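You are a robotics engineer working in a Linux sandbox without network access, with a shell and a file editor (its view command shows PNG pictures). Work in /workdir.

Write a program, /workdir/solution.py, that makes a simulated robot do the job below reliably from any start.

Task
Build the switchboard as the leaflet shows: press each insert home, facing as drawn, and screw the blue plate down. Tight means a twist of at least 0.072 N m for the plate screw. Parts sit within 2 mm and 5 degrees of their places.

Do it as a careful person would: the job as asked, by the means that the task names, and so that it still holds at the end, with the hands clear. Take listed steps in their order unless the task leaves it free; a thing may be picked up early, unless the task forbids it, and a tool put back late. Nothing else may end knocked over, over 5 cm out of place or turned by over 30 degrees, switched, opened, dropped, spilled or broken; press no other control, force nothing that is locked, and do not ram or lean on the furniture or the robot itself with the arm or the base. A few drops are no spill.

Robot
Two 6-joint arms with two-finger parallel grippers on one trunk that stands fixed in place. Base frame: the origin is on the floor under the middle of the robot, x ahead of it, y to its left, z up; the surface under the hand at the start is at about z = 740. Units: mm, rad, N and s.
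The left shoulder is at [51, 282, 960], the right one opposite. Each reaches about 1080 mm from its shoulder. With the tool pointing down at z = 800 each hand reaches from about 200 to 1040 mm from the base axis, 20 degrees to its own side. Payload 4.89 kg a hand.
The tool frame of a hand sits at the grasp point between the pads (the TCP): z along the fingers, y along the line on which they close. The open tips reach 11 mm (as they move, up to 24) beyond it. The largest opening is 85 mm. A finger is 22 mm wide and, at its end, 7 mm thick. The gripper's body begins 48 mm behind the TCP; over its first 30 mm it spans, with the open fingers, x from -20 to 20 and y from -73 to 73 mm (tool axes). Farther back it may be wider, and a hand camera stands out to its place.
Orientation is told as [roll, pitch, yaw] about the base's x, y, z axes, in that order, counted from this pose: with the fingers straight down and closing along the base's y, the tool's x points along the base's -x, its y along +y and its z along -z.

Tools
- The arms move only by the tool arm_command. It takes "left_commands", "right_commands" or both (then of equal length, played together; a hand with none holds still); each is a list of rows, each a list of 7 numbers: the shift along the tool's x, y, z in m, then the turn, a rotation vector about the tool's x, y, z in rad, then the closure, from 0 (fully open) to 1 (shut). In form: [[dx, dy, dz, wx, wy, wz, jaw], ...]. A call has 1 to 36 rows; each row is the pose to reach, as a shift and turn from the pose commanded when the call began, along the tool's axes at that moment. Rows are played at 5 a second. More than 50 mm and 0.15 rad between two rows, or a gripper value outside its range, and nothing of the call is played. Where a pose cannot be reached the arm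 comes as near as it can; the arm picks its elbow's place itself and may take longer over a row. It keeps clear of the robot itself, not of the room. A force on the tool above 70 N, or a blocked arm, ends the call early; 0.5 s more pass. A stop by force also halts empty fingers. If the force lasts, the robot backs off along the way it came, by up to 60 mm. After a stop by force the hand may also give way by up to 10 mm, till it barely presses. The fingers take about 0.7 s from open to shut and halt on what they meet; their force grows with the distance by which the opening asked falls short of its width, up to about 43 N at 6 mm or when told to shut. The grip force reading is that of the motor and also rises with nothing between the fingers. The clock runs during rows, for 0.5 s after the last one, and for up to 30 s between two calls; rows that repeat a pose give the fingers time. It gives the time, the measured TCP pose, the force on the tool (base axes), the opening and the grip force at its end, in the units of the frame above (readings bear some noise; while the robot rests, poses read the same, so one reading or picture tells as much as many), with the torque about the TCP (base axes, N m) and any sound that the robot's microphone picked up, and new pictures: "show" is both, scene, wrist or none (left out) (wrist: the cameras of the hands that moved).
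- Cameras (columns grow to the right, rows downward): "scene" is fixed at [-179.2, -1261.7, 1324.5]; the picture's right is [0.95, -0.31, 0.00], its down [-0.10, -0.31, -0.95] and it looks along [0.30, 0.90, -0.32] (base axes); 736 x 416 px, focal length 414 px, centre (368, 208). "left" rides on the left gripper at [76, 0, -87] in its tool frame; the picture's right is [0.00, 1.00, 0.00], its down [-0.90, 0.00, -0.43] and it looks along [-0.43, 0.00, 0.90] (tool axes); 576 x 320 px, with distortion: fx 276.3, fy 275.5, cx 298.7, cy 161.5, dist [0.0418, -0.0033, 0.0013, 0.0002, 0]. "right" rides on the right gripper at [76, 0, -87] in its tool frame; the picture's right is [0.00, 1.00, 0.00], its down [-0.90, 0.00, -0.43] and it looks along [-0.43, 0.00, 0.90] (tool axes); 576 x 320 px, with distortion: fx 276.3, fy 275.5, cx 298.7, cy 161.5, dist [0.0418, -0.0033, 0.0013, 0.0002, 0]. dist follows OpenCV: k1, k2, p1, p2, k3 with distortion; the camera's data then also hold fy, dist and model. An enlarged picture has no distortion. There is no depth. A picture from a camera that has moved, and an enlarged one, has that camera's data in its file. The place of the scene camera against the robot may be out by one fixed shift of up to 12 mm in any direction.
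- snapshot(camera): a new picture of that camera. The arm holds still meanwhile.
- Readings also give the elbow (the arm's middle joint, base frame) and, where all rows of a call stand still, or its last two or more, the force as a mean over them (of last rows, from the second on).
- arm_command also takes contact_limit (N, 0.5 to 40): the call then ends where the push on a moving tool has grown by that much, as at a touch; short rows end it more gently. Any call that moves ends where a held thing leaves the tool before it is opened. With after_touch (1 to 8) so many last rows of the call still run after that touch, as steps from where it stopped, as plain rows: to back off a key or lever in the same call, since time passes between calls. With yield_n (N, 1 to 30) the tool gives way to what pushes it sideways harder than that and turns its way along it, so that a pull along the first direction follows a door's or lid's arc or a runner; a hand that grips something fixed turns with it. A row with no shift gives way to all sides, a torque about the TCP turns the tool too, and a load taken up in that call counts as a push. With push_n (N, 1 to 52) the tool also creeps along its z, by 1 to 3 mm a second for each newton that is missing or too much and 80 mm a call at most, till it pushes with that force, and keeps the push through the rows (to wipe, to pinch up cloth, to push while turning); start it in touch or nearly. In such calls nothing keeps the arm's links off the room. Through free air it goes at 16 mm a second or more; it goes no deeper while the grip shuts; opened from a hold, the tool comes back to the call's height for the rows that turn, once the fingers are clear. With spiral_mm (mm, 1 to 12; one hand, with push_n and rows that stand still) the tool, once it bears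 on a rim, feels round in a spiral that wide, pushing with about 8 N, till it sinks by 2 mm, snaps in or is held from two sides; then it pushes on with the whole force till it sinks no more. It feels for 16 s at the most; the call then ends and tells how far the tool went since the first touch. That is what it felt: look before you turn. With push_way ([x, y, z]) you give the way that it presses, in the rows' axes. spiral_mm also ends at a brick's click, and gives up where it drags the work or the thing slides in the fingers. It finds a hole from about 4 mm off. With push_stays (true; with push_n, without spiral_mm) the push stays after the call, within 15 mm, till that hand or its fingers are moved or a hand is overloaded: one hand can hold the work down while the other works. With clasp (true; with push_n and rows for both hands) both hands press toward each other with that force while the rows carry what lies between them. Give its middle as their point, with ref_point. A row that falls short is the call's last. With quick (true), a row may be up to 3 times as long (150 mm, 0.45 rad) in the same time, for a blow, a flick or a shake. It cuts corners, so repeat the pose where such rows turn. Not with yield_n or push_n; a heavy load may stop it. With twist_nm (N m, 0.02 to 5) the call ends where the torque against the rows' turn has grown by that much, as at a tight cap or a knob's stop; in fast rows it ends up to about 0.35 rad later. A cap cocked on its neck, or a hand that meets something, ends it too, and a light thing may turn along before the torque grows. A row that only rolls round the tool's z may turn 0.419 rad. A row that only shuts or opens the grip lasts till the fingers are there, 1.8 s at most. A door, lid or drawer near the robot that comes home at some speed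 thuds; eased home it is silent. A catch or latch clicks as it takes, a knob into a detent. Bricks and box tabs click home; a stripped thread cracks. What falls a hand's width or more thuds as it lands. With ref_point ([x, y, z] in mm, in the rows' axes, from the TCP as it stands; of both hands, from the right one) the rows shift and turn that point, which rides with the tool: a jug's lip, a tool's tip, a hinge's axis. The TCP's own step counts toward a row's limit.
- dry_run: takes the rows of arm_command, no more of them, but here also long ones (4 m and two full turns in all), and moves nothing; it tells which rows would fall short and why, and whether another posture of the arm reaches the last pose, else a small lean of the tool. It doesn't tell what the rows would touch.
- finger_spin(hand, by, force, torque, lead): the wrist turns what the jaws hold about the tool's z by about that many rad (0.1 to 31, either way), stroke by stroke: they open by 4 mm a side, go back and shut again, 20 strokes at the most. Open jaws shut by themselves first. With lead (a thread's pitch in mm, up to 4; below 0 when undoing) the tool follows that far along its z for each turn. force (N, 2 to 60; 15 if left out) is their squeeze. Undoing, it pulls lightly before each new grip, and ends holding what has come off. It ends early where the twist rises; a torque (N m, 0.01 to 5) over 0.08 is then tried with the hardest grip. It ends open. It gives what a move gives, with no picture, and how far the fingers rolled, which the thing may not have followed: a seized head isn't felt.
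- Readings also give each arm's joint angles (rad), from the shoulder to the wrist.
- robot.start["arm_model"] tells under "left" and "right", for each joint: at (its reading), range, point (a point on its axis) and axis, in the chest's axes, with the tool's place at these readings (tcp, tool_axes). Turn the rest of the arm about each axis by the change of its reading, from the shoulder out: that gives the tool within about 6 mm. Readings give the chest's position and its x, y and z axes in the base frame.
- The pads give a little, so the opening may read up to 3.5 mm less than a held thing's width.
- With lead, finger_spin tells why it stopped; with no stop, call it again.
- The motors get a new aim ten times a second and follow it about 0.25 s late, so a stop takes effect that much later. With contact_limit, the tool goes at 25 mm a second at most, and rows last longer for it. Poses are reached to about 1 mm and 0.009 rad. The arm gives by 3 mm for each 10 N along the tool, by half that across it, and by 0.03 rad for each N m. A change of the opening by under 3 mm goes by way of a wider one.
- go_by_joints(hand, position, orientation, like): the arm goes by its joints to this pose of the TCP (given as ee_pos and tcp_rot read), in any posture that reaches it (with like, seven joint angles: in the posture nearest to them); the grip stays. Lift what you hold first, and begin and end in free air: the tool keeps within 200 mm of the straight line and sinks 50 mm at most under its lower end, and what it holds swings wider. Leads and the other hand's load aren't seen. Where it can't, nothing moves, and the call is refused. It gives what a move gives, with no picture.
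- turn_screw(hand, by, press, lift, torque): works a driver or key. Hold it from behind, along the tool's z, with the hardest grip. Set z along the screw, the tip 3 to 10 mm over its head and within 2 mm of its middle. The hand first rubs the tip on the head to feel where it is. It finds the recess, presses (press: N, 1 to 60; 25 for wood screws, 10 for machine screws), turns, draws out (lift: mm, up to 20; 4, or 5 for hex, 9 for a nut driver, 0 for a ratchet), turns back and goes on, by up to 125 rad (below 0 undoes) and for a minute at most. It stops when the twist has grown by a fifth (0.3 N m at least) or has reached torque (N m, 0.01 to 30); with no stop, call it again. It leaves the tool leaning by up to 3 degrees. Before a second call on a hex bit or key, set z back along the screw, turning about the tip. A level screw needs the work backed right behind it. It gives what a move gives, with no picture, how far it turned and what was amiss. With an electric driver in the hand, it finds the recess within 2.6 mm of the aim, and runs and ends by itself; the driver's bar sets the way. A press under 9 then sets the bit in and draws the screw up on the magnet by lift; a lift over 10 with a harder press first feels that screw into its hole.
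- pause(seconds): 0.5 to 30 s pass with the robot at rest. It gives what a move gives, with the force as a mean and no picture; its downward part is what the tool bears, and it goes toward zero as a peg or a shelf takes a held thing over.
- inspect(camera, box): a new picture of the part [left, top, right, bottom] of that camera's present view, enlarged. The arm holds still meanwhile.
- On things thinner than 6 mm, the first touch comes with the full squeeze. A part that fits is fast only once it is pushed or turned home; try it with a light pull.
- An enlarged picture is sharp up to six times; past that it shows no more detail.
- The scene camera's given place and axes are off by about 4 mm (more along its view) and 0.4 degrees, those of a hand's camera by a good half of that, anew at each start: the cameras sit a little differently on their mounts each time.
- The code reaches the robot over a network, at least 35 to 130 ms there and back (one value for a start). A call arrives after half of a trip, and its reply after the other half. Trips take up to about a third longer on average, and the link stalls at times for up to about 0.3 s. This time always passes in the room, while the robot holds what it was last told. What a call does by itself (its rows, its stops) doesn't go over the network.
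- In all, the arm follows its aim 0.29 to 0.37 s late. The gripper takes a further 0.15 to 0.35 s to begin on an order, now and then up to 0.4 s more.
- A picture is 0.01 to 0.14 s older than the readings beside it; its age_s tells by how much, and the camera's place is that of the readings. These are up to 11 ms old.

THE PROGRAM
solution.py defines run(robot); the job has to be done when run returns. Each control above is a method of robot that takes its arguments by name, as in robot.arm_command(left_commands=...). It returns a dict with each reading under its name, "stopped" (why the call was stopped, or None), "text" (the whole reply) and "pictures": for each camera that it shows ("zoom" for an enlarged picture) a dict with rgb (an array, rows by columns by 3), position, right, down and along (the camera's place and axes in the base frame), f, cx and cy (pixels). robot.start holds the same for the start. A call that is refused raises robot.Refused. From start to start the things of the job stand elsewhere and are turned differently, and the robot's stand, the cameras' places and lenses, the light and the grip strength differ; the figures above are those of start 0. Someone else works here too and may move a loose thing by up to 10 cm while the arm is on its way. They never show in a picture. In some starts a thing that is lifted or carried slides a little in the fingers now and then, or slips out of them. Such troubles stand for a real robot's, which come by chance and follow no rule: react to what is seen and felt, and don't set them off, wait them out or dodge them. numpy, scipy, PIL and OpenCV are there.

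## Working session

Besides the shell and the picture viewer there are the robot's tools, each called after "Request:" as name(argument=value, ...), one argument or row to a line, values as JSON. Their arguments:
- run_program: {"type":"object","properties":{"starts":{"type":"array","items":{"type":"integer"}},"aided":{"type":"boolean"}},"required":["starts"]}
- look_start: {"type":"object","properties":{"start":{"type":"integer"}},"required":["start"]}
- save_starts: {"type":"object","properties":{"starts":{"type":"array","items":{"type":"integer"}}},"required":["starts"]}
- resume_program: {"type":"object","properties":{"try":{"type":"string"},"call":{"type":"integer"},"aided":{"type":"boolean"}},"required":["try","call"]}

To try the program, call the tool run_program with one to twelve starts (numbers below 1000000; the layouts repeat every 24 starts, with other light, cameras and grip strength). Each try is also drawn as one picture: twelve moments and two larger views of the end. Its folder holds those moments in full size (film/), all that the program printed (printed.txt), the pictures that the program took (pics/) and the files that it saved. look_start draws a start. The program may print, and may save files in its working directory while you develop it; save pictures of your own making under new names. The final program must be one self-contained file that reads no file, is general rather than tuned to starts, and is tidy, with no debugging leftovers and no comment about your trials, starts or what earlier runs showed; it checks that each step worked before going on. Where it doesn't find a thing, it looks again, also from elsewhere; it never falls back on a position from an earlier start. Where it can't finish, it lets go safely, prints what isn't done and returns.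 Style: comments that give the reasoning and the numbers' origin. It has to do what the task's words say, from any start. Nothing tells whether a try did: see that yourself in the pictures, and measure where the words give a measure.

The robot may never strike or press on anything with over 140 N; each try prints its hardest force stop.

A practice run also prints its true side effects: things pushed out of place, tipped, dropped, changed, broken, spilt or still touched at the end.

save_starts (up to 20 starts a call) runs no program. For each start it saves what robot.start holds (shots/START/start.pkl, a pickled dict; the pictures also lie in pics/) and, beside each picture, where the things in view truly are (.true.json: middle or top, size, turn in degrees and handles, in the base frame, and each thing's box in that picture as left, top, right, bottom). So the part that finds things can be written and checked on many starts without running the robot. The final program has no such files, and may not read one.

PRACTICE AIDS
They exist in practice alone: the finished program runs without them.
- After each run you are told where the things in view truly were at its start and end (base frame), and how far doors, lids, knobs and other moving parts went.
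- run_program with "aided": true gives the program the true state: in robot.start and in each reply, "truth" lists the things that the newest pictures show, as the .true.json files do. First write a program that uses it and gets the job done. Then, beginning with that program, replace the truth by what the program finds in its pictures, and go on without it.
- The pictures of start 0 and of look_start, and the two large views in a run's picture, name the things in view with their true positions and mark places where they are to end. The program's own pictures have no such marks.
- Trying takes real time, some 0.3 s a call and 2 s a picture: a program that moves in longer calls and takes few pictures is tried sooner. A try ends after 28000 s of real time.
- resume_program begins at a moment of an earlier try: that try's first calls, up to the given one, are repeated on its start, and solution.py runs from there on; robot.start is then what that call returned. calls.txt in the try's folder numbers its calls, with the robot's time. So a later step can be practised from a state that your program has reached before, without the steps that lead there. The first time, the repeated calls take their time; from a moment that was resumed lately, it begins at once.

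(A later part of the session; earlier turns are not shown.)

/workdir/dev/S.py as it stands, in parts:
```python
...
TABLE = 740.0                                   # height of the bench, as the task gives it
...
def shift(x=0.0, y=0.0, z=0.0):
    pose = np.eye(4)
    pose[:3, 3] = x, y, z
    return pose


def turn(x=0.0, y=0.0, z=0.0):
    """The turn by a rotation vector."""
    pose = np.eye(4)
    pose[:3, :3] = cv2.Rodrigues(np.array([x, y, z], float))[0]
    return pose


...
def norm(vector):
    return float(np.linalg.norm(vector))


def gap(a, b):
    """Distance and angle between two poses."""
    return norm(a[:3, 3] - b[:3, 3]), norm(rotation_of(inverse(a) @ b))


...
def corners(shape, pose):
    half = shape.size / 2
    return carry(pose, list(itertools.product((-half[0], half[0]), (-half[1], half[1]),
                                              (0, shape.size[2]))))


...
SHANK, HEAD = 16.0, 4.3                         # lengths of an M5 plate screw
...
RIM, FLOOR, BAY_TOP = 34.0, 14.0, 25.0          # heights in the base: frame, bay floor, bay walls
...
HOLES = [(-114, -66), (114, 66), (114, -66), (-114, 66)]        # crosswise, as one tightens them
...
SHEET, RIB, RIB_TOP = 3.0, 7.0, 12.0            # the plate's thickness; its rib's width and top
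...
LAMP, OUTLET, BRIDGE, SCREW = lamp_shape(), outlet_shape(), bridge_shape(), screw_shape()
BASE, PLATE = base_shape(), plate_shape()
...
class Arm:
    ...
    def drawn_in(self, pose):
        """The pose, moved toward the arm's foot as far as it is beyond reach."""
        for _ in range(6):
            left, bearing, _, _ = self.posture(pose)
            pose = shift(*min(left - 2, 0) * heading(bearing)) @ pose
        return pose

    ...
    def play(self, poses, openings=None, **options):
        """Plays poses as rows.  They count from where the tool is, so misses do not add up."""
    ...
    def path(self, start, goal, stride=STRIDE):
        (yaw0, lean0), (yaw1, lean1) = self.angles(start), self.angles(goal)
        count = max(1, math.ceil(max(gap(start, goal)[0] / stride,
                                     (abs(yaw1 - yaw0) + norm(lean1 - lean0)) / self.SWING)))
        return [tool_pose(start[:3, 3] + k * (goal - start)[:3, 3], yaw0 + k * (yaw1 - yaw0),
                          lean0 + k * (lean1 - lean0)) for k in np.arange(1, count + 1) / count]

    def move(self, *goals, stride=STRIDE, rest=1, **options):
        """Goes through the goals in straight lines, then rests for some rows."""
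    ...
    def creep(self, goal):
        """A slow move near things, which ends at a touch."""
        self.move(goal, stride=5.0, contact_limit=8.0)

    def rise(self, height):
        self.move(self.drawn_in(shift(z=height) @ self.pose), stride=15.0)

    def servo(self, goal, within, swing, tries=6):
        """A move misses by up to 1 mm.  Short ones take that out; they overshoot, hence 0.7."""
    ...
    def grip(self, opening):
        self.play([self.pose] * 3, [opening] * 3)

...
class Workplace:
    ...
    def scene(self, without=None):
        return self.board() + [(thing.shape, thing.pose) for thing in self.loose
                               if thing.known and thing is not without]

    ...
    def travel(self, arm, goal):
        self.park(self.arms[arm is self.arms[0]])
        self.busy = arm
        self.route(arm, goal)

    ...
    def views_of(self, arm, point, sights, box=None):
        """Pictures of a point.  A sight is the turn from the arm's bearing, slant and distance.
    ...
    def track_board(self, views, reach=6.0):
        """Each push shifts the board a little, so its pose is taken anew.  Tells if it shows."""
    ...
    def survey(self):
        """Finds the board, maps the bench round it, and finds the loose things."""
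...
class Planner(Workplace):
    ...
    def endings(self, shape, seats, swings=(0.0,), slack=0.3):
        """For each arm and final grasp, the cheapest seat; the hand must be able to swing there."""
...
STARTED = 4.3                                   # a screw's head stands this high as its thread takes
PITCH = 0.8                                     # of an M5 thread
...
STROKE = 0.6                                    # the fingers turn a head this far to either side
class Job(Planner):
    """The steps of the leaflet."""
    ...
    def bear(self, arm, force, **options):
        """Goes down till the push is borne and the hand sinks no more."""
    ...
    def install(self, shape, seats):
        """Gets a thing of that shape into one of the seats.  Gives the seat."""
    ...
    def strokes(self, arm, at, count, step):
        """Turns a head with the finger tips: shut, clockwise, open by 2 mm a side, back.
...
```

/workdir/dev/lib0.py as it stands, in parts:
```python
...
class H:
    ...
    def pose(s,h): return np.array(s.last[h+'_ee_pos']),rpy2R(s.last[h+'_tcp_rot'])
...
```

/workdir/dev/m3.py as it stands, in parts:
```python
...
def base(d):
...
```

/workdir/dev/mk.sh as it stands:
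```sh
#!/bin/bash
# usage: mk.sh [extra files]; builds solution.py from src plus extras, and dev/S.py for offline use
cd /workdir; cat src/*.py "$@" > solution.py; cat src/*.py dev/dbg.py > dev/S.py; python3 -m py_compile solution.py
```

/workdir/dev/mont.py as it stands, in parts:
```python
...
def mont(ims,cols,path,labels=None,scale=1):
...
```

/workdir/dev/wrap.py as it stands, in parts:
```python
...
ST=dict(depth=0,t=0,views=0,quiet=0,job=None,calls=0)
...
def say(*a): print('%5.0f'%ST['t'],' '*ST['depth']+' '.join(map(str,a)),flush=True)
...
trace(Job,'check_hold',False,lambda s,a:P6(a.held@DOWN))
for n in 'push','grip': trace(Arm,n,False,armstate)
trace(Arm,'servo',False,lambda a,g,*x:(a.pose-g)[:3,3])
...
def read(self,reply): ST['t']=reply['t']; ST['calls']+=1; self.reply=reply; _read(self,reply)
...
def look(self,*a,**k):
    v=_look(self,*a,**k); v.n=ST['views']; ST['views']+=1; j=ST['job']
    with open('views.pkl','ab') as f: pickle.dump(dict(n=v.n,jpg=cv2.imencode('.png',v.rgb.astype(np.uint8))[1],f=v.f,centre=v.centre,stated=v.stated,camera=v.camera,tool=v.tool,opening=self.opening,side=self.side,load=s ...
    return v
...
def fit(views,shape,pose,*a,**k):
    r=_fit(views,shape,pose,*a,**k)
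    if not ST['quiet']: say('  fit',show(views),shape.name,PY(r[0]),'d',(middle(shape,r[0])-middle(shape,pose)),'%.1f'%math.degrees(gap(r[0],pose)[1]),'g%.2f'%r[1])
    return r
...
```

```bash
cd /workdir && cut -c1-420 runs/018_start25/out.txt; python3 - <<'EOF'
import json,glob
for s in range(24):
    seen={}
    for f in glob.glob('shots/%d/pics/*.true.json'%s):
        d=json.load(open(f)); d=d if isinstance(d,list) else d.get('things',d)
        for t in d:
            if 'driver' in t['name'] or 'base' in t['name'] and 'wood' in t['name']: seen[t['name'][:5]]={k:v for k,v in t.items() if k not in('name','box')}
    print(s,seen)
EOF
```

```text
cal right [-0.7   0.29  0.13  0.23  0.26 -0.08] [ 592.65 -132.62  740.56    0.      0.01  -90.3 ] 0.9713201180936314 5
screw [ 598.65 -276.83  739.07    0.     -0.     -0.  ] 0.7966101694915254
  servo (0.42, -2) grip 9.3 [ 0.2 -0.5  0.5]
held [ 0.26 -0.64 37.95] 0.6065573770491803
base [ 591.79 -133.25  740.45    0.      0.01  -90.27] 0.9875776397515528
  servo (0.47, 0)   touch [-0.3  -0.16  2.28] [ 0.4 -0.3 -0.2]
  spiral 5 0 [-0.63  0.82  8.39] [-0.8 -3.2  1.4] ['the right tool went since the first touch: [1.0, 0.2, -0.1]', 'stopped in row 6 (right hand): it sank and bears again, or is held from two sides; the commanded pose is now the measured one']
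  open 12.8 -8.384016556080496 [-0.6 -0.2  0.6]
  tips on plate -0.7301282671622857 [-0.4 -0.2  5.1]
1 0.01; 3 0.03; 5 0.01; 7 0.04; 9 -0.02; 11 0.05; 13 0.09; 15 0.16; 
0.02 [ 0.02  0.09  0.11  0.05  0.15 -0.1   0.   -0.07  0.09  0.07  0.07] 1.1
0.1 [ 0.    0.15 -0.03  0.05  0.02 -0.06  0.01 -0.11 -0.11 -0.01  0.02] 0.7
0.03 [-0.06 -0.03  0.04  0.06 -0.08  0.06  0.08  0.01  0.1   0.    0.08] 0.6
0.07 [ 0.01 -0.08 -0.    0.13  0.02 -0.05]
0.08 [ 0.01 -0.13  0.   -0.04  0.02 -0.1 ]
0.09 [ 0.02 -0.13  0.02 -0.14 -0.   -0.1 ]
0.1 [ 0.01 -0.15  0.03 -0.03  0.02 -0.02]
0.12 [ 0.3  -0.01  0.31 -0.01  0.31  0.05]
0.14 [ 0.79  0.07  0.33 -0.09  0.06 -0.1 ]
0.08 13 -0.12 [ 0.9 -0.2 -0.5] 14.4 ['fingers rolled: 0.14', 'strokes: 2', 'stopped: the twist at the wrist rose to the torque asked for']
0.1 12 -0.22 [ 0.   0.2 -0.5] 14.6 ['fingers rolled: 0.017', 'strokes: 2', 'stopped: the twist at the wrist rose to the torque asked for']
0.12 14 0.37 [-0.1 -0.2  0. ] 14.4 ['fingers rolled: 0.593', 'strokes: 2']
0.2 14 0.27 [ 0.5 -0.6  1.9] 14.2 ['fingers rolled: 0.593', 'strokes: 2']
[{'name': 'plate screw', 'centre': [659.0, -246.0, 771.0], 'size': [9.0, 9.0, 20.0], 'yaw': -116.0, 'tilt': 0, 'foot_top_z': [761.0, 781.0]}, {'name': 'plate screw', 'centre': [512.0, 82.0, 750.0], 'size': [9.0, 9.0, 20.0], 'yaw': -143.0, 'tilt': 0, 'foot_top_z': [740.0, 760.0]}]
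screw [ 435.12 -218.71  739.98   -0.     -0.     -0.  ] 0.9416666666666667
  servo (0.52, 1) grip 8.5 [ 0.2  0.  -0.6]
held [ 0.43 -0.25 38.69] 0.6545454545454545
base [ 590.95 -133.83  740.44    0.      0.01  -90.05] 0.16666666666666666
  servo (0.23, 0)   touch [-0.51 -1.12  2.32] [ 0.3  0.1 -0.5]
  spiral 22 0 [-2.4   1.08 34.42] [-0.3  0.3  3.6] ['the right tool went since the first touch: [-0.2, 2.8, 0.0]']
  open 13.7 -34.31593689356066 [ 0.1 -0.9  0.2]
  tips on plate -30.32391527299592 [ 0.4  0.4 -0.8]
1 -0.01; 3 -0.01; 5 -0.01; 7 -0.01; 9 0.01; 11 -0.03; 13 -0.01; 15 -0.01; 
0.02 [-0.01  0.02  0.02  0.03  0.02  0.02  0.   -0.01 -0.03  0.01 -0.01] 1.5
0.1 [-0.01 -0.01 -0.01 -0.03  0.02 -0.04  0.01 -0.03  0.01 -0.03  0.  ] 0.2
0.03 [-0.01 -0.01  0.01  0.06  0.02 -0.01  0.01 -0.03  0.01 -0.02 -0.01] 1.2
0.07 [ 0.8   0.02  0.8  -0.02  0.8   0.01]
0.08 [ 0.8   0.    0.8  -0.03  0.79  0.  ]
0.09 [ 0.79  0.01  0.8  -0.01  0.8  -0.02]
0.1 [ 0.8  -0.05  0.8   0.    0.8  -0.04]
0.12 [ 0.8   0.04  0.8   0.01  0.8  -0.03]
0.14 [ 0.8   0.01  0.8  -0.02  0.8   0.03]
0.08 2 -0.3 [0.5 0.3 0.3] 0.0 ['fingers rolled: 0.0', 'strokes: 0', 'stopped: the jaws are shut, and hold nothing']
0.1 2 -0.3 [ 0.3 -0.5 -0.5] 0.2 ['fingers rolled: 0.0', 'strokes: 0', 'stopped: the jaws are shut, and hold nothing']
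0.12 2 -0.31 [ 0.6  0.4 -0.8] 0.1 ['fingers rolled: 0.0', 'strokes: 0', 'stopped: the jaws are shut, and hold nothing']
0.2 2 -0.3 [-0.2  0.3  0.8] 0.2 ['fingers rolled: 0.0', 'strokes: 0', 'stopped: the jaws are shut, and hold nothing']
[{'name': 'plate screw', 'centre': [659.0, -246.0, 771.0], 'size': [9.0, 9.0, 20.0], 'yaw': -116.0, 'tilt': 0, 'foot_top_z': [761.0, 781.0]}, {'name': 'plate screw', 'centre': [512.0, 82.0, 750.0], 'size': [9.0, 9.0, 20.0], 'yaw': -143.0, 'tilt': 0, 'foot_top_z': [740.0, 760.0]}]
0 {'woode': {'centre': [752.0, -128.0, 757.0], 'size': [244.0, 148.0, 34.0], 'yaw': -86.0, 'tilt': 0, 'foot_top_z': [740.0, 774.0]}}
1 {'woode': {'centre': [592.0, -133.0, 757.0], 'size': [244.0, 148.0, 34.0], 'yaw': -91.0, 'tilt': 0, 'foot_top_z': [740.0, 774.0]}}
2 {'woode': {'centre': [789.0, -3.0, 757.0], 'size': [244.0, 148.0, 34.0], 'yaw': 88.0, 'tilt': 0, 'foot_top_z': [740.0, 774.0]}}
3 {'woode': {'centre': [842.0, -77.0, 757.0], 'size': [244.0, 148.0, 34.0], 'yaw': -92.0, 'tilt': 0, 'foot_top_z': [740.0, 774.0]}}
4 {'woode': {'centre': [582.0, -95.0, 757.0], 'size': [244.0, 148.0, 34.0], 'yaw': -93.0, 'tilt': 0, 'foot_top_z': [740.0, 774.0]}, 'cross': {'centre': [536.0, -466.0, 755.0], 'size': [204.0, 34.0, 31.0], 'yaw': 7.0, 'tilt': 0, 'foot_top_z': [740.0, 771.0], 'handles': [[480.0, -473.0, 755.0]]}}
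5 {'woode': {'centre': [805.0, -52.0, 757.0], 'size': [244.0, 148.0, 34.0], 'yaw': -98.0, 'tilt': 0, 'foot_top_z': [740.0, 774.0]}}
6 {'woode': {'centre': [784.0, -143.0, 757.0], 'size': [244.0, 148.0, 34.0], 'yaw': -97.0, 'tilt': 0, 'foot_top_z': [740.0, 774.0]}}
7 {'woode': {'centre': [820.0, -154.0, 757.0], 'size': [244.0, 148.0, 34.0], 'yaw': 88.0, 'tilt': 0, 'foot_top_z': [740.0, 774.0]}}
8 {'woode': {'centre': [685.0, -190.0, 757.0], 'size': [244.0, 148.0, 34.0], 'yaw': -91.0, 'tilt': 0, 'foot_top_z': [740.0, 774.0]}}
9 {'woode': {'centre': [758.0, -5.0, 757.0], 'size': [244.0, 148.0, 34.0], 'yaw': -100.0, 'tilt': 0, 'foot_top_z': [740.0, 774.0]}}
10 {'woode': {'centre': [727.0, -125.0, 757.0], 'size': [244.0, 148.0, 34.0], 'yaw': -97.0, 'tilt': 0, 'foot_top_z': [740.0, 774.0]}}
11 {'woode': {'centre': [822.0, -34.0, 757.0], 'size': [244.0, 148.0, 34.0], 'yaw': -92.0, 'tilt': 0, 'foot_top_z': [740.0, 774.0]}}
12 {'woode': {'centre': [798.0, -90.0, 757.0], 'size': [244.0, 148.0, 34.0], 'yaw': -87.0, 'tilt': 0, 'foot_top_z': [740.0, 774.0]}}
13 {'woode': {'centre': [713.0, -236.0, 757.0], 'size': [244.0, 148.0, 34.0], 'yaw': -92.0, 'tilt': 0, 'foot_top_z': [740.0, 774.0]}}
14 {'woode': {'centre': [874.0, -199.0, 757.0], 'size': [244.0, 148.0, 34.0], 'yaw': -60.0, 'tilt': 0, 'foot_top_z': [740.0, 774.0]}}
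15 {'woode': {'centre': [743.0, -17.0, 757.0], 'size': [244.0, 148.0, 34.0], 'yaw': -89.0, 'tilt': 0, 'foot_top_z': [740.0, 774.0]}}
16 {'woode': {'centre': [829.0, -56.0, 757.0], 'size': [244.0, 148.0, 34.0], 'yaw': -97.0, 'tilt': 0, 'foot_top_z': [740.0, 774.0]}}
17 {'woode': {'centre': [807.0, -100.0, 757.0], 'size': [244.0, 148.0, 34.0], 'yaw': -85.0, 'tilt': 0, 'foot_top_z': [740.0, 774.0]}}
18 {'woode': {'centre': [795.0, -76.0, 757.0], 'size': [244.0, 148.0, 34.0], 'yaw': -88.0, 'tilt': 0, 'foot_top_z': [740.0, 774.0]}}
19 {'woode': {'centre': [570.0, 30.0, 757.0], 'size': [244.0, 148.0, 34.0], 'yaw': -98.0, 'tilt': 0, 'foot_top_z': [740.0, 774.0]}}
20 {'woode': {'centre': [905.0, -203.0, 757.0], 'size': [244.0, 148.0, 34.0], 'yaw': -162.0, 'tilt': 0, 'foot_top_z': [740.0, 774.0]}}
21 {'woode': {'centre': [708.0, -53.0, 757.0], 'size': [244.0, 148.0, 34.0], 'yaw': -88.0, 'tilt': 0, 'foot_top_z': [740.0, 774.0]}}
22 {'woode': {'centre': [840.0, -107.0, 757.0], 'size': [244.0, 148.0, 34.0], 'yaw': -85.0, 'tilt': 0, 'foot_top_z': [740.0, 774.0]}}
23 {'woode': {'centre': [761.0, -198.0, 757.0], 'size': [244.0, 148.0, 34.0], 'yaw': -97.0, 'tilt': 0, 'foot_top_z': [740.0, 774.0]}}
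```

```bash
cd /workdir && ls shots/3/pics && cat dev/mont.py && python3 - <<'EOF'
import sys; sys.path.insert(0,'dev')
import cv2, numpy as np
from mont import mont
ims=[];lab=[]
for s in range(24):
    im=cv2.imread('shots/%d/pics/000_scene.png'%s)[...,::-1]
    ims.append(np.ascontiguousarray(im[150:416,400:736])); lab.append(str(s))
mont(ims,6,'v/a.png',lab)
EOF
grep -h -o "cross screwdriver[^;]*" -r runs/*/printed.txt | head
```

```text
000_left.json
000_left.png
000_left.true.json
000_right.json
000_right.png
000_right.true.json
000_scene.json
000_scene.png
000_scene.true.json
import numpy as np, cv2
def mont(ims,cols,path,labels=None,scale=1):
    ims=[i if i.ndim==3 else np.dstack([i]*3) for i in ims]
    if scale!=1: ims=[cv2.resize(np.ascontiguousarray(i),None,fx=scale,fy=scale,interpolation=cv2.INTER_AREA if scale<1 else cv2.INTER_CUBIC) for i in ims]
    h=max(i.shape[0] for i in ims); w=max(i.shape[1] for i in ims)
    W=np.zeros((h*((len(ims)+cols-1)//cols),w*cols,3),np.uint8)
    for k,im in enumerate(ims):
        W[k//cols*h:k//cols*h+im.shape[0],k%cols*w:k%cols*w+im.shape[1]]=np.clip(im,0,255)
        if labels: cv2.putText(W,str(labels[k]),(k%cols*w+3,k//cols*h+14),0,0.45,(255,0,255),1)
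    cv2.imwrite(path,W[...,::-1])
```

View /workdir/v/a.png

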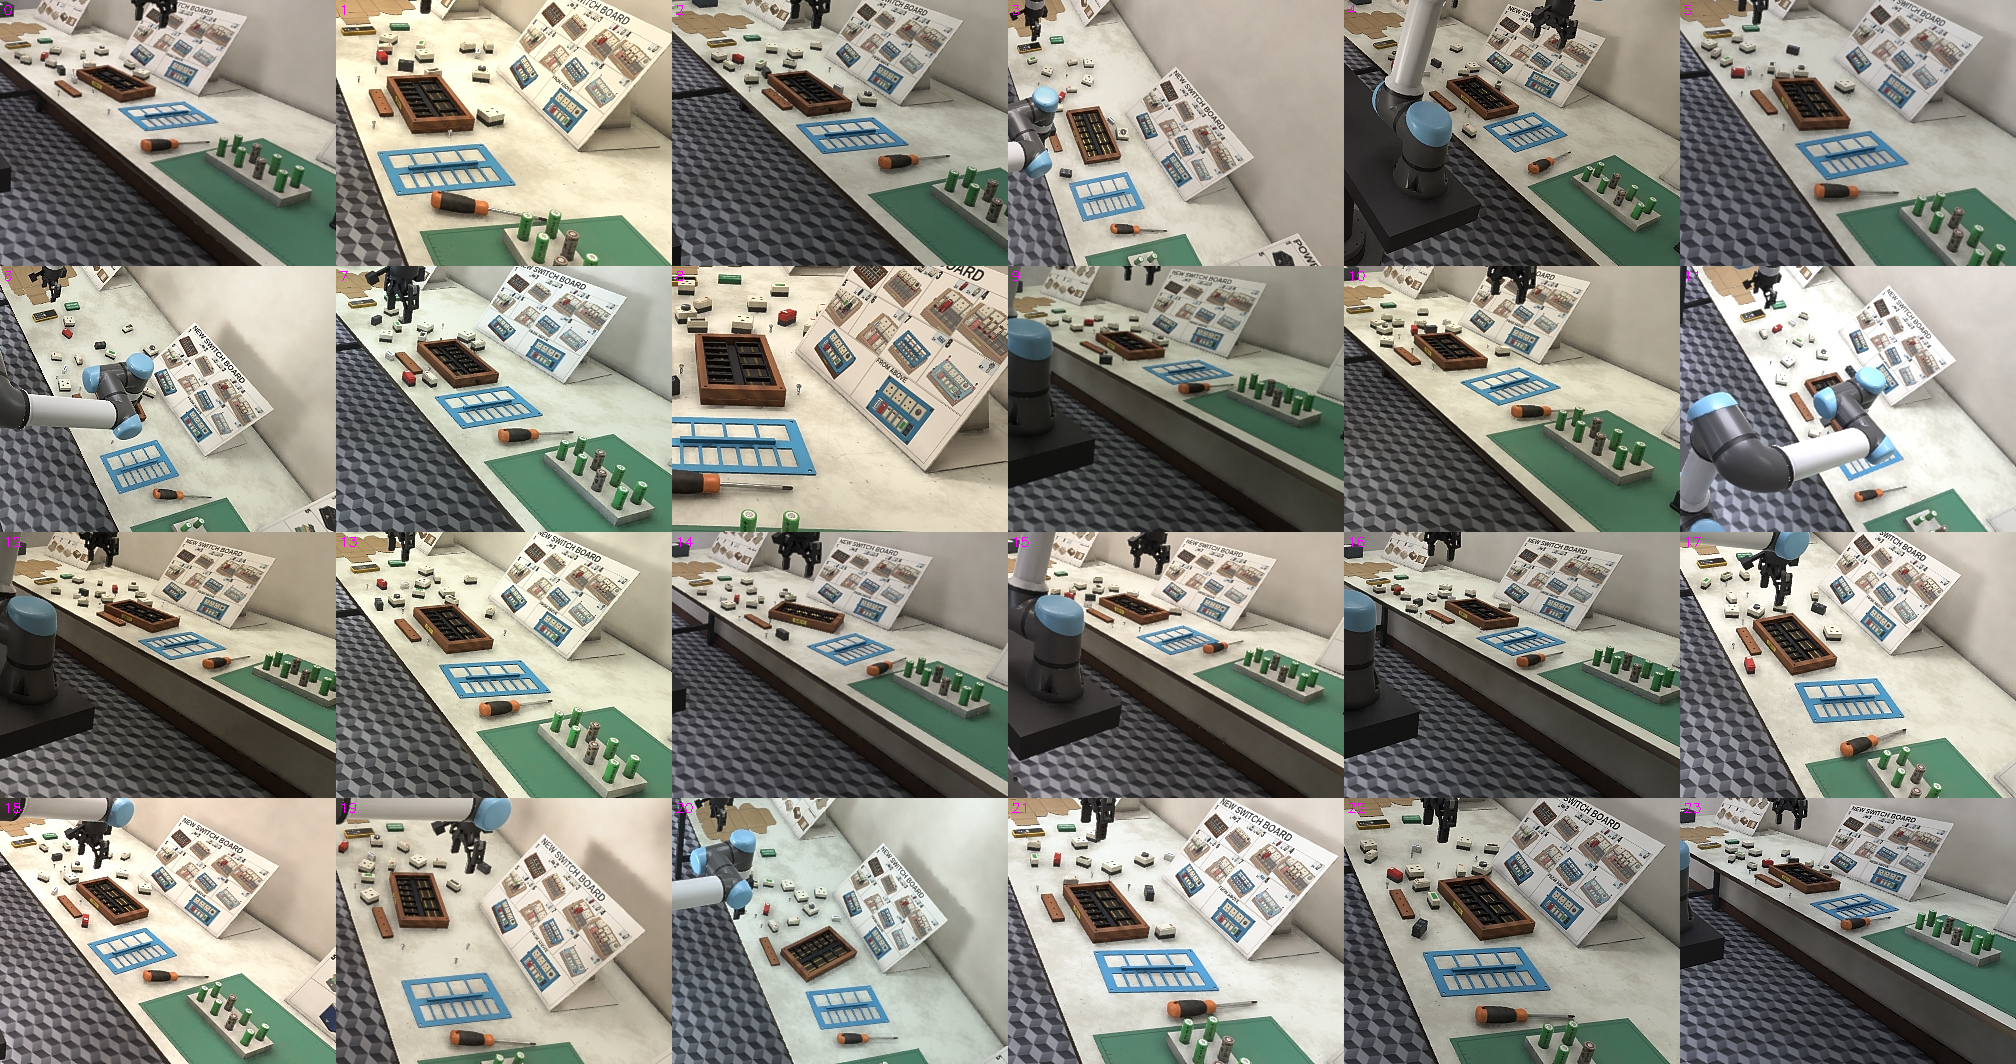

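```bash
cd /workdir && cat > dev/xa.py <<'EOF'

# ---- dev: finger torque experiment
def _build(self):
    self.survey()
    self.install(PLATE, [shift(z=RIM)])
    seats = [shift(x, y, RIM + SHEET - SHANK) for x, y in HOLES]
    seat = self.install(SCREW, seats)
    plan = self.endings(SCREW, [seat], (-STROKE - 0.1, 0, STROKE + 0.1), 0.01)[0]
    arm = plan.arm; robot = arm.robot; S = dict(axis=self.base @ plan.seat, level=2.5)
    at = lambda angle, lift=0.0: shift(z=S['level'] + lift) @ S['axis'] @ turn(z=-angle) @ plan.grasp.tool
    tq = lambda: arm.reply[arm.side + '_ft_torque'][2]
    def truth():
        T = [t for t in robot.snapshot(camera=arm.side)['truth'] if t['name'] == 'plate screw' and norm(np.array(t['centre'][:2]) - S['axis'][:2, 3]) < 12]
        return [(t['centre'], t['yaw']) for t in T]
    def centre():
        arm.asked = 24.0; self.travel(arm, at(0, 32)); self.track_board([arm.look()]); axis = self.base @ plan.seat; views = []
        for angle in STROKE, -STROKE:
            arm.move(arm.drawn_in(at(angle, 25)), rest=2); views.append(arm.look(corners(SCREW, axis), 8))
        ST['quiet'] += 1
        head, grade = max((fit(views, SCREW, shift(z=g) @ axis, (1, 1, 3, 0, 0, 0), others=[p for p in self.scene() if p[0] is not SCREW]) for g in (0.5, 2.5, STARTED)), key=lambda r: r[1])
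        ST['quiet'] -= 1
        S['axis'] = shift(*(head - axis)[:2, 3]) @ axis; h = head[2, 3] - axis[2, 3]
        say('HEAD', round(h, 1), grade, truth())
        arm.asked = 13.0; arm.move(at(0, 20)); arm.creep(at(0, 3)); arm.servo(at(0, 2), 0.3, 0.05); self.bear(arm, 4)
        S['level'] += arm.pose[2, 3] - at(0)[2, 3] + 0.7; arm.move(at(0)); arm.move(at(-STROKE))
        return h
    def out(): arm.grip(13); arm.move(at(0)); arm.rise(25)
    def quiet(f, *a, **k):
        return f(*a, **k)
    def shut(o, lift=0.0): arm.play([arm.pose] * 3, [o] * 3)
    for _ in range(5):
        h = centre(); n = min(12, round((h - 0.6) / PITCH * math.pi / STROKE))
        if n < 2: break
        self.strokes(arm, at, n, 0.4); out()
    # curve of torque over angle
    for k in range(14):
        shut(13); arm.move(at(-STROKE)); shut(0); row = [tq()]
        for j in range(1, 5):
            arm.play([at(-STROKE + 0.3 * (j - 1) + 0.06 * i) for i in range(1, 6)]); row.append(tq())
        ff = arm.reply[arm.side + '_finger_force']; w = arm.opening; dz = arm.pose[2, 3] - at(0)[2, 3]; fz = arm.force[2]
        shut(13); say('CURVE', k, row, 'ff', ff, 'w', w, 'dz %.1f' % dz, fz, truth())
    def trial(name, lift, **o):
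        res = []
        for tw in 0.06, 0.08, 0.1, 0.12, 0.15:
            for _ in range(2):
                shut(13); arm.move(at(-0.5, lift))
                if o: arm.play([arm.pose] * 5, [13] * 5, **o)
                arm.play([arm.pose] * 3, [0] * 3); p = arm.pose
                arm.play([p @ turn(z=0.05 * j) for j in range(1, 19)], twist_nm=tw, **o)
                res.append('%.2f:%.2f%s' % (tw, gap(p, arm.pose)[1], 'F' if '70 N' in arm.stopped else ''))
        shut(13); say('TRIAL', name, *res, 'dz %.1f' % (arm.pose[2, 3] - at(0)[2, 3]), truth())
    out(); centre()
    trial('+0.7', 0.0); trial('+0.1', -0.6); out(); centre(); trial('-0.5', -1.2); trial('push4', -0.5, push_n=4); out(); centre(); trial('push10', -0.5, push_n=10)
    for t in 0.08, 0.1, 0.12, 0.15:
        shut(13); arm.move(at(-0.3, -0.5))
        arm.read(robot.finger_spin(hand=arm.side, by=0.6, lead=0.8, torque=t, force=60)); say('SPIN', t, [l for l in arm.text.split('\n') if l.startswith(('fing', 'stro', 'stop'))], truth())
    out(); centre(); out()
    for o in 0, 4:
        res = []
        for tw in 0.06, 0.08, 0.1, 0.12, 0.15:
            arm.asked = o; arm.move(at(-0.5, 8), rest=4); arm.servo(at(-0.5, 5), 0.3, 0.05); arm.play([arm.pose] * 14, push_n=45); p = arm.pose
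            arm.play([p @ turn(z=0.05 * j) for j in range(1, 19)], twist_nm=tw, push_n=45)
            res.append('%.2f:%.2f%s(%.0f)' % (tw, gap(p, arm.pose)[1], 'F' if '70 N' in arm.stopped else '', arm.force[2])); arm.move(shift(z=20) @ arm.pose)
        arm.asked = 30; arm.move(at(0, 25), rest=3); say('TOP', o, *res, truth())
    arm.look(corners(SCREW, S['axis']), 3)
    # the driver
    p = np.array([self.base[0, 3] - 45, self.base[1, 3] - 385, TABLE + 15]); arm.asked = 85
    v = self.views_of(arm, p, [(0, 0.1, 300)])
    D = [t for t in robot.snapshot(camera=arm.side)['truth'] if 'driver' in t['name']]; say('DRIVER', D)
    if D:
        p = np.array(D[0]['centre']); box = p + np.array([[-110, -30, -15], [110, 30, 15], [-110, 30, 15], [110, -30, -15]])
        self.views_of(arm, p, [(1.57, 0.05, 200), (1.57, 0.8, 200), (-1.57, 0.6, 200), (0, 0.9, 260)], box)
Job.build=_build
EOF
sed -i "s/^for n in 'push','grip': trace(Arm,n,False,armstate)/for n in ('push','grip'): trace(Arm,n,False,armstate)/" dev/wrap.py; dev/mk.sh dev/wrap.py dev/xa.py
```

```text
(no output)
```

Request:
run_program(
  starts=[1,5,8,13],
  aided=true,
)

```text
start 1: the program ran to its end; ended at 1554 s after 773 calls; force stops 0; side effects: none; picture: runs/022_start1/film.png
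truly, at the start (base frame, mm): wooden switchboard base middle [592.0, -133.0, 757.0], turned -91.0 degrees; blue face plate middle [543.0, -389.0, 746.0], turned 1.0 degrees; three pin socket middle [682.0, 158.0, 755.0], turned -177.0 degrees; three pin socket middle [609.0, 305.0, 755.0], turned -45.0 degrees; three pin socket middle [722.0, -217.0, 755.0], turned 103.0 degrees; iron regulator middle [799.0, 10.0, 759.0], turned -22.0 degrees; fuse base middle [664.0, 26.0, 755.0], turned -78.0 degrees; red main switch middle [550.0, 158.0, 757.0], turned 6.0 degrees; cream switch middle [909.0, 206.0, 757.0], turned -12.0 degrees; cream switch middle [841.0, 208.0, 757.0], turned 100.0 degrees; cream switch middle [575.0, 221.0, 757.0], turned -94.0 degrees; green pilot lamp middle [695.0, 230.0, 756.0], turned 152.0 degrees; black charging outlet middle [605.0, 93.0, 755.0], turned -114.0 degrees; white fuse bridge middle [855.0, 160.0, 752.0], turned 150.0 degrees; plate screw middle [598.0, -277.0, 750.0], turned -112.0 degrees; plate screw middle [512.0, 82.0, 750.0], turned -143.0 degrees
truly, at the end (base frame, mm): wooden switchboard base middle [596.0, -129.0, 757.0], turned -92.0 degrees; blue face plate middle [581.0, -116.0, 780.0], turned -101.0 degrees; three pin socket middle [682.0, 158.0, 755.0], turned -177.0 degrees; three pin socket middle [609.0, 305.0, 755.0], turned -45.0 degrees; three pin socket middle [722.0, -217.0, 755.0], turned 103.0 degrees; iron regulator middle [799.0, 10.0, 759.0], turned -22.0 degrees; fuse base middle [744.0, 57.0, 755.0], turned -83.0 degrees; red main switch middle [550.0, 158.0, 757.0], turned 6.0 degrees; cream switch middle [909.0, 206.0, 757.0], turned -12.0 degrees; cream switch middle [841.0, 208.0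, 757.0], turned 100.0 degrees; cream switch middle [575.0, 221.0, 757.0], turned -94.0 degrees; green pilot lamp middle [695.0, 230.0, 756.0], turned 152.0 degrees; black charging outlet middle [605.0, 93.0, 755.0], turned -114.0 degrees; white fuse bridge middle [855.0, 160.0, 752.0], turned 150.0 degrees; plate screw middle [667.0, -18.0, 771.0], turned -33.0 degrees; rusty cell middle [591.0, -719.0, 779.0], turned -90.0 degrees
1618s real, 661 calls, 82 views
HEAD 5.1 0.8431430164353881 []
HEAD 3.3 0.8088166615370938 []
HEAD 1.4 0.8432998737583937 []
HEAD 0.9 0.8481368711476311 []
HEAD 0.3 0.848136871147631 []
CURVE 0 [0.0, 0.04, 0.02, 0.04, 0.04] ff 21.7 w 8.6 dz -0.2 3.4 [([662.0, -20.0, 771.0], 4
CURVE 1 [-0.02, -0.03, 0.04, 0.05, 0.02] ff 21.9 w 8.5 dz 0.2 0.6 [([662.0, -20.0, 771.0],
CURVE 2 [-0.02, 0.02, 0.04, 0.0, 0.05] ff 22.0 w 9.1 dz -0.4 0.2 [([662.0, -20.0, 771.0], 
CURVE 3 [0.02, -0.02, 0.03, 0.02, 0.03] ff 21.4 w 8.8 dz 0.2 0.1 [([662.0, -20.0, 771.0], 
CURVE 4 [-0.02, 0.04, 0.1, 0.0, 0.05] ff 21.3 w 8.9 dz 0.0 0.3 [([662.0, -20.0, 771.0], 32
CURVE 5 [-0.01, -0.01, 0.02, 0.01, 0.07] ff 21.9 w 8.7 dz 0.1 0.0 [([661.0, -20.0, 771.0],
CURVE 6 [-0.03, 0.05, 0.05, -0.02, 0.02] ff 21.4 w 8.8 dz 0.2 -0.5 [([662.0, -20.0, 771.0]

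start 5: the program ran to its end; ended at 1371 s after 666 calls; force stops 0; side effects: none; picture: runs/022_start5/film.png
truly, at the start (base frame, mm): wooden switchboard base middle [805.0, -52.0, 757.0], turned -98.0 degrees; blue face plate middle [797.0, -284.0, 746.0], turned 2.0 degrees; three pin socket middle [978.0, 13.0, 755.0], turned -78.0 degrees; three pin socket middle [650.0, 407.0, 755.0], turned 23.0 degrees; three pin socket middle [786.0, 355.0, 755.0], turned 19.0 degrees; iron regulator middle [884.0, 131.0, 759.0], turned 68.0 degrees; fuse base middle [801.0, 184.0, 755.0], turned 147.0 degrees; red main switch middle [667.0, 170.0, 757.0], turned 75.0 degrees; cream switch middle [779.0, 434.0, 757.0], turned -121.0 degrees; cream switch middle [813.0, 125.0, 757.0], turned 70.0 degrees; cream switch middle [650.0, 332.0, 757.0], turned 130.0 degrees; green pilot lamp middle [662.0, 260.0, 756.0], turned 114.0 degrees; black charging outlet middle [947.0, 296.0, 755.0], turned -138.0 degrees; white fuse bridge middle [716.0, 188.0, 752.0], turned -9.0 degrees; plate screw middle [742.0, 139.0, 750.0], turned 0.0 degrees; plate screw middle [953.0, -45.0, 750.0], turned 64.0 degrees
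truly, at the end (base frame, mm): wooden switchboard base middle [809.0, -51.0, 757.0], turned -98.0 degrees; blue face plate middle [818.0, -58.0, 780.0], turned -102.0 degrees; three pin socket middle [650.0, 407.0, 755.0], turned 23.0 degrees; three pin socket middle [786.0, 355.0, 755.0], turned 19.0 degrees; iron regulator middle [884.0, 131.0, 759.0], turned 68.0 degrees; fuse base middle [801.0, 184.0, 755.0], turned 147.0 degrees; red main switch middle [667.0, 170.0, 757.0], turned 75.0 degrees; cream switch middle [779.0, 434.0, 757.0], turned -121.0 degrees; cream switch middle [813.0, 125.0, 757.0], turned 70.0 degrees; cream switch middle [650.0, 332.0, 757.0], turned 130.0 degrees; green pilot lamp middle [662.0, 260.0, 756.0], turned 114.0 degrees; black charging outlet middle [947.0, 296.0, 755.0], turned -138.0 degrees; white fuse bridge middle [716.0, 188.0, 752.0], turned -9.0 degrees; plate screw middle [729.0, -155.0, 771.0], turned -70.0 degrees; plate screw middle [630.0, 49.0, 750.0], turned 121.0 degrees
1468s real, 579 calls, 59 views
HEAD 4.4 0.7986339971542098 [([724.0, -155.0, 776.0], 4.0)]
HEAD 2.7 0.7751510947097315 [([725.0, -155.0, 774.0], -96.0)]
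HEAD 0.5 0.7824511432534704 [([725.0, -156.0, 772.0], 163.0)]
CURVE 0 [0.0, 0.0, 0.01, 0.0, -0.01] ff 35.8 w 8.4 dz 0.1 4.3 [([726.0, -155.0, 772.0], 95
CURVE 1 [0.03, -0.01, 0.04, 0.01, 0.0] ff 34.3 w 8.8 dz -0.1 -3.8 [([727.0, -155.0, 772.0]
CURVE 2 [-0.02, 0.03, 0.01, -0.04, -0.01] ff 35.0 w 8.7 dz 0.4 7.0 [([726.0, -155.0, 772.0
CURVE 3 [-0.01, 0.01, 0.05, 0.01, 0.0] ff 20.5 w 8.8 dz -0.4 0.7 [([727.0, -155.0, 772.0],
CURVE 4 [-0.04, -0.04, 0.01, -0.03, 0.02] ff 34.4 w 8.8 dz -0.0 -0.1 [([727.0, -156.0, 771
CURVE 5 [0.0, -0.02, -0.05, 0.02, -0.01] ff 34.5 w 8.8 dz -0.4 -0.4 [([725.0, -156.0, 771.
CURVE 6 [0.03, 0.04, 0.04, 0.0, 0.0] ff 35.2 w 8.6 dz 0.2 1.8 [([726.0, -155.0, 771.0], 55
CURVE 7 [0.02, 0.0, 0.01, 0.02, 0.06] ff 34.6 w 8.7 dz -0.2 0.2 [([726.0, -155.0, 771.0], 
CURVE 8 [0.02, 0.03, 0.05, 0.06, 0.06] ff 25.4 w 0.1 dz 2.7 23.2 [([726.0, -155.0, 771.0],

start 8: the program ran to its end; ended at 1586 s after 714 calls; force stops 0; side effects: none; picture: runs/022_start8/film.png
truly, at the start (base frame, mm): wooden switchboard base middle [685.0, -190.0, 757.0], turned -91.0 degrees; blue face plate middle [645.0, -430.0, 746.0], turned 0.0 degrees; three pin socket middle [727.0, 32.0, 755.0], turned 166.0 degrees; three pin socket middle [780.0, 171.0, 755.0], turned 87.0 degrees; three pin socket middle [606.0, 291.0, 755.0], turned -4.0 degrees; iron regulator middle [597.0, 87.0, 759.0], turned 100.0 degrees; fuse base middle [622.0, 22.0, 755.0], turned 92.0 degrees; red main switch middle [838.0, 79.0, 757.0], turned 134.0 degrees; cream switch middle [878.0, 14.0, 757.0], turned -26.0 degrees; cream switch middle [929.0, 111.0, 757.0], turned -8.0 degrees; cream switch middle [641.0, 152.0, 757.0], turned -53.0 degrees; green pilot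 lamp middle [857.0, 278.0, 756.0], turned -91.0 degrees; black charging outlet middle [550.0, -272.0, 755.0], turned 108.0 degrees; white fuse bridge middle [493.0, 61.0, 752.0], turned -7.0 degrees; plate screw middle [579.0, -192.0, 750.0], turned 24.0 degrees; plate screw middle [790.0, 20.0, 750.0], turned 151.0 degrees
truly, at the end (base frame, mm): wooden switchboard base middle [686.0, -186.0, 757.0], turned -92.0 degrees; blue face plate middle [687.0, -186.0, 780.0], turned -91.0 degrees; three pin socket middle [727.0, 32.0, 755.0], turned 166.0 degrees; three pin socket middle [780.0, 171.0, 755.0], turned 87.0 degrees; three pin socket middle [606.0, 291.0, 755.0], turned -4.0 degrees; iron regulator middle [597.0, 87.0, 759.0], turned 100.0 degrees; fuse base middle [622.0, 22.0, 755.0], turned 92.0 degrees; red main switch middle [838.0, 79.0, 757.0], turned 134.0 degrees; cream switch middle [878.0, 14.0, 757.0], turned -26.0 degrees; cream switch middle [929.0, 111.0, 757.0], turned -8.0 degrees; cream switch middle [641.0, 152.0, 757.0], turned -53.0 degrees; green pilot lamp middle [857.0, 278.0, 756.0], turned -91.0 degrees; black charging outlet middle [550.0, -272.0, 755.0], turned 108.0 degrees; white fuse bridge middle [493.0, 61.0, 752.0], turned -7.0 degrees; plate screw middle [579.0, -192.0, 750.0], turned 24.0 degrees; plate screw middle [755.0, -74.0, 771.0], turned 45.0 degrees
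1694s real, 623 calls, 62 views
HEAD 5.1 0.8301206720813423 [([752.0, -77.0, 776.0], 107.0)]
HEAD 2.8 0.8548639605007433 [([752.0, -76.0, 774.0], 18.0)]
HEAD 1.2 0.8512265479705242 [([752.0, -77.0, 772.0], -80.0)]
HEAD 0.5 0.8692975325228771 [([751.0, -76.0, 772.0], 12.0)]
CURVE 0 [0.01, 0.0, 0.01, -0.01, -0.01] ff 21.3 w 8.9 dz -0.2 0.7 [([751.0, -76.0, 771.0],
CURVE 1 [0.0, 0.03, 0.02, -0.03, 0.01] ff 10.9 w 0.0 dz 2.8 27.4 []
CURVE 2 [-0.01, 0.06, 0.04, 0.03, 0.02] ff 16.1 w 8.8 dz -0.9 15.7 [([750.0, -78.0, 771.0]
CURVE 3 [-0.02, 0.02, -0.01, -0.02, 0.0] ff 20.8 w 8.6 dz -1.0 7.9 [([748.0, -78.0, 771.0]
CURVE 4 [-0.05, 0.05, 0.02, 0.03, 0.07] ff 20.9 w 8.9 dz -0.7 3.2 [([748.0, -77.0, 771.0],
CURVE 5 [-0.03, -0.01, 0.05, 0.07, 0.02] ff 21.1 w 8.7 dz 0.7 -4.1 []
CURVE 6 [-0.01, 0.01, 0.04, 0.0, 0.05] ff 20.2 w 8.9 dz 0.0 -1.1 [([748.0, -76.0, 771.0], 
CURVE 7 [-0.01, 0.03, -0.01, 0.08, 0.03] ff 10.8 w 0.0 dz 2.7 19.6 []

start 13: the program ran to its end; ended at 1600 s after 785 calls; force stops 0; side effects: none; picture: runs/022_start13/film.png
truly, at the start (base frame, mm): wooden switchboard base middle [713.0, -236.0, 757.0], turned -92.0 degrees; blue face plate middle [695.0, -492.0, 746.0], turned -8.0 degrees; three pin socket middle [786.0, 99.0, 755.0], turned -56.0 degrees; three pin socket middle [835.0, 4.0, 755.0], turned 81.0 degrees; three pin socket middle [860.0, 217.0, 755.0], turned 110.0 degrees; iron regulator middle [625.0, -17.0, 759.0], turned -178.0 degrees; fuse base middle [815.0, -67.0, 755.0], turned -161.0 degrees; red main switch middle [630.0, 131.0, 757.0], turned -173.0 degrees; cream switch middle [986.0, 88.0, 757.0], turned 82.0 degrees; cream switch middle [902.0, -170.0, 757.0], turned 133.0 degrees; cream switch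 middle [866.0, 133.0, 757.0], turned -20.0 degrees; green pilot lamp middle [731.0, 22.0, 756.0], turned -125.0 degrees; black charging outlet middle [554.0, -28.0, 755.0], turned 170.0 degrees; white fuse bridge middle [715.0, 106.0, 752.0], turned 100.0 degrees; plate screw middle [571.0, 132.0, 750.0], turned 142.0 degrees; plate screw middle [606.0, -296.0, 750.0], turned -65.0 degrees
truly, at the end (base frame, mm): wooden switchboard base middle [716.0, -230.0, 757.0], turned -94.0 degrees; blue face plate middle [706.0, -221.0, 780.0], turned -100.0 degrees; three pin socket middle [786.0, 99.0, 755.0], turned -56.0 degrees; three pin socket middle [835.0, 4.0, 755.0], turned 81.0 degrees; three pin socket middle [860.0, 217.0, 755.0], turned 110.0 degrees; iron regulator middle [625.0, -17.0, 759.0], turned -178.0 degrees; red main switch middle [630.0, 131.0, 757.0], turned -173.0 degrees; cream switch middle [986.0, 88.0, 757.0], turned 82.0 degrees; cream switch middle [902.0, -170.0, 757.0], turned 133.0 degrees; cream switch middle [866.0, 133.0, 757.0], turned -20.0 degrees; green pilot lamp middle [731.0, 22.0, 756.0], turned -125.0 degrees; black charging outlet middle [554.0, -28.0, 755.0], turned 170.0 degrees; white fuse bridge middle [715.0, 106.0, 752.0], turned 100.0 degrees; plate screw middle [571.0, 132.0, 750.0], turned 142.0 degrees; plate screw middle [618.0, -86.0, 750.0], turned 55.0 degrees; plate screw middle [789.0, -120.0, 771.0], turned -36.0 degrees
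1716s real, 676 calls, 77 views
The plate: it is not between the fingers; trying again.
HEAD 4.6 0.8397414119375038 []
HEAD 2.3 0.818510660514819 []
HEAD 1.1 0.8514280029805323 []
HEAD 0.3 0.8466720842470705 []
CURVE 0 [-0.02, 0.03, 0.03, 0.0, 0.0] ff 41.4 w 8.8 dz 0.2 2.8 []
CURVE 1 [0.0, 0.0, -0.01, 0.03, 0.03] ff 41.6 w 9.1 dz 0.6 -2.7 []
CURVE 2 [-0.03, 0.0, 0.04, 0.01, 0.0] ff 41.2 w 8.9 dz -0.5 -0.7 []
CURVE 3 [-0.01, 0.04, 0.03, 0.01, -0.03] ff 41.9 w 8.4 dz -0.1 -0.3 []
CURVE 4 [0.01, 0.02, 0.01, 0.03, 0.04] ff 31.8 w 0.2 dz 2.5 22.7 []
CURVE 5 [-0.04, 0.07, 0.03, 0.1, 0.07] ff 41.8 w 9.0 dz -0.8 11.3 []
CURVE 6 [0.0, 0.06, 0.05, 0.01, 0.04] ff 28.1 w 8.9 dz -0.8 5.5 []
```

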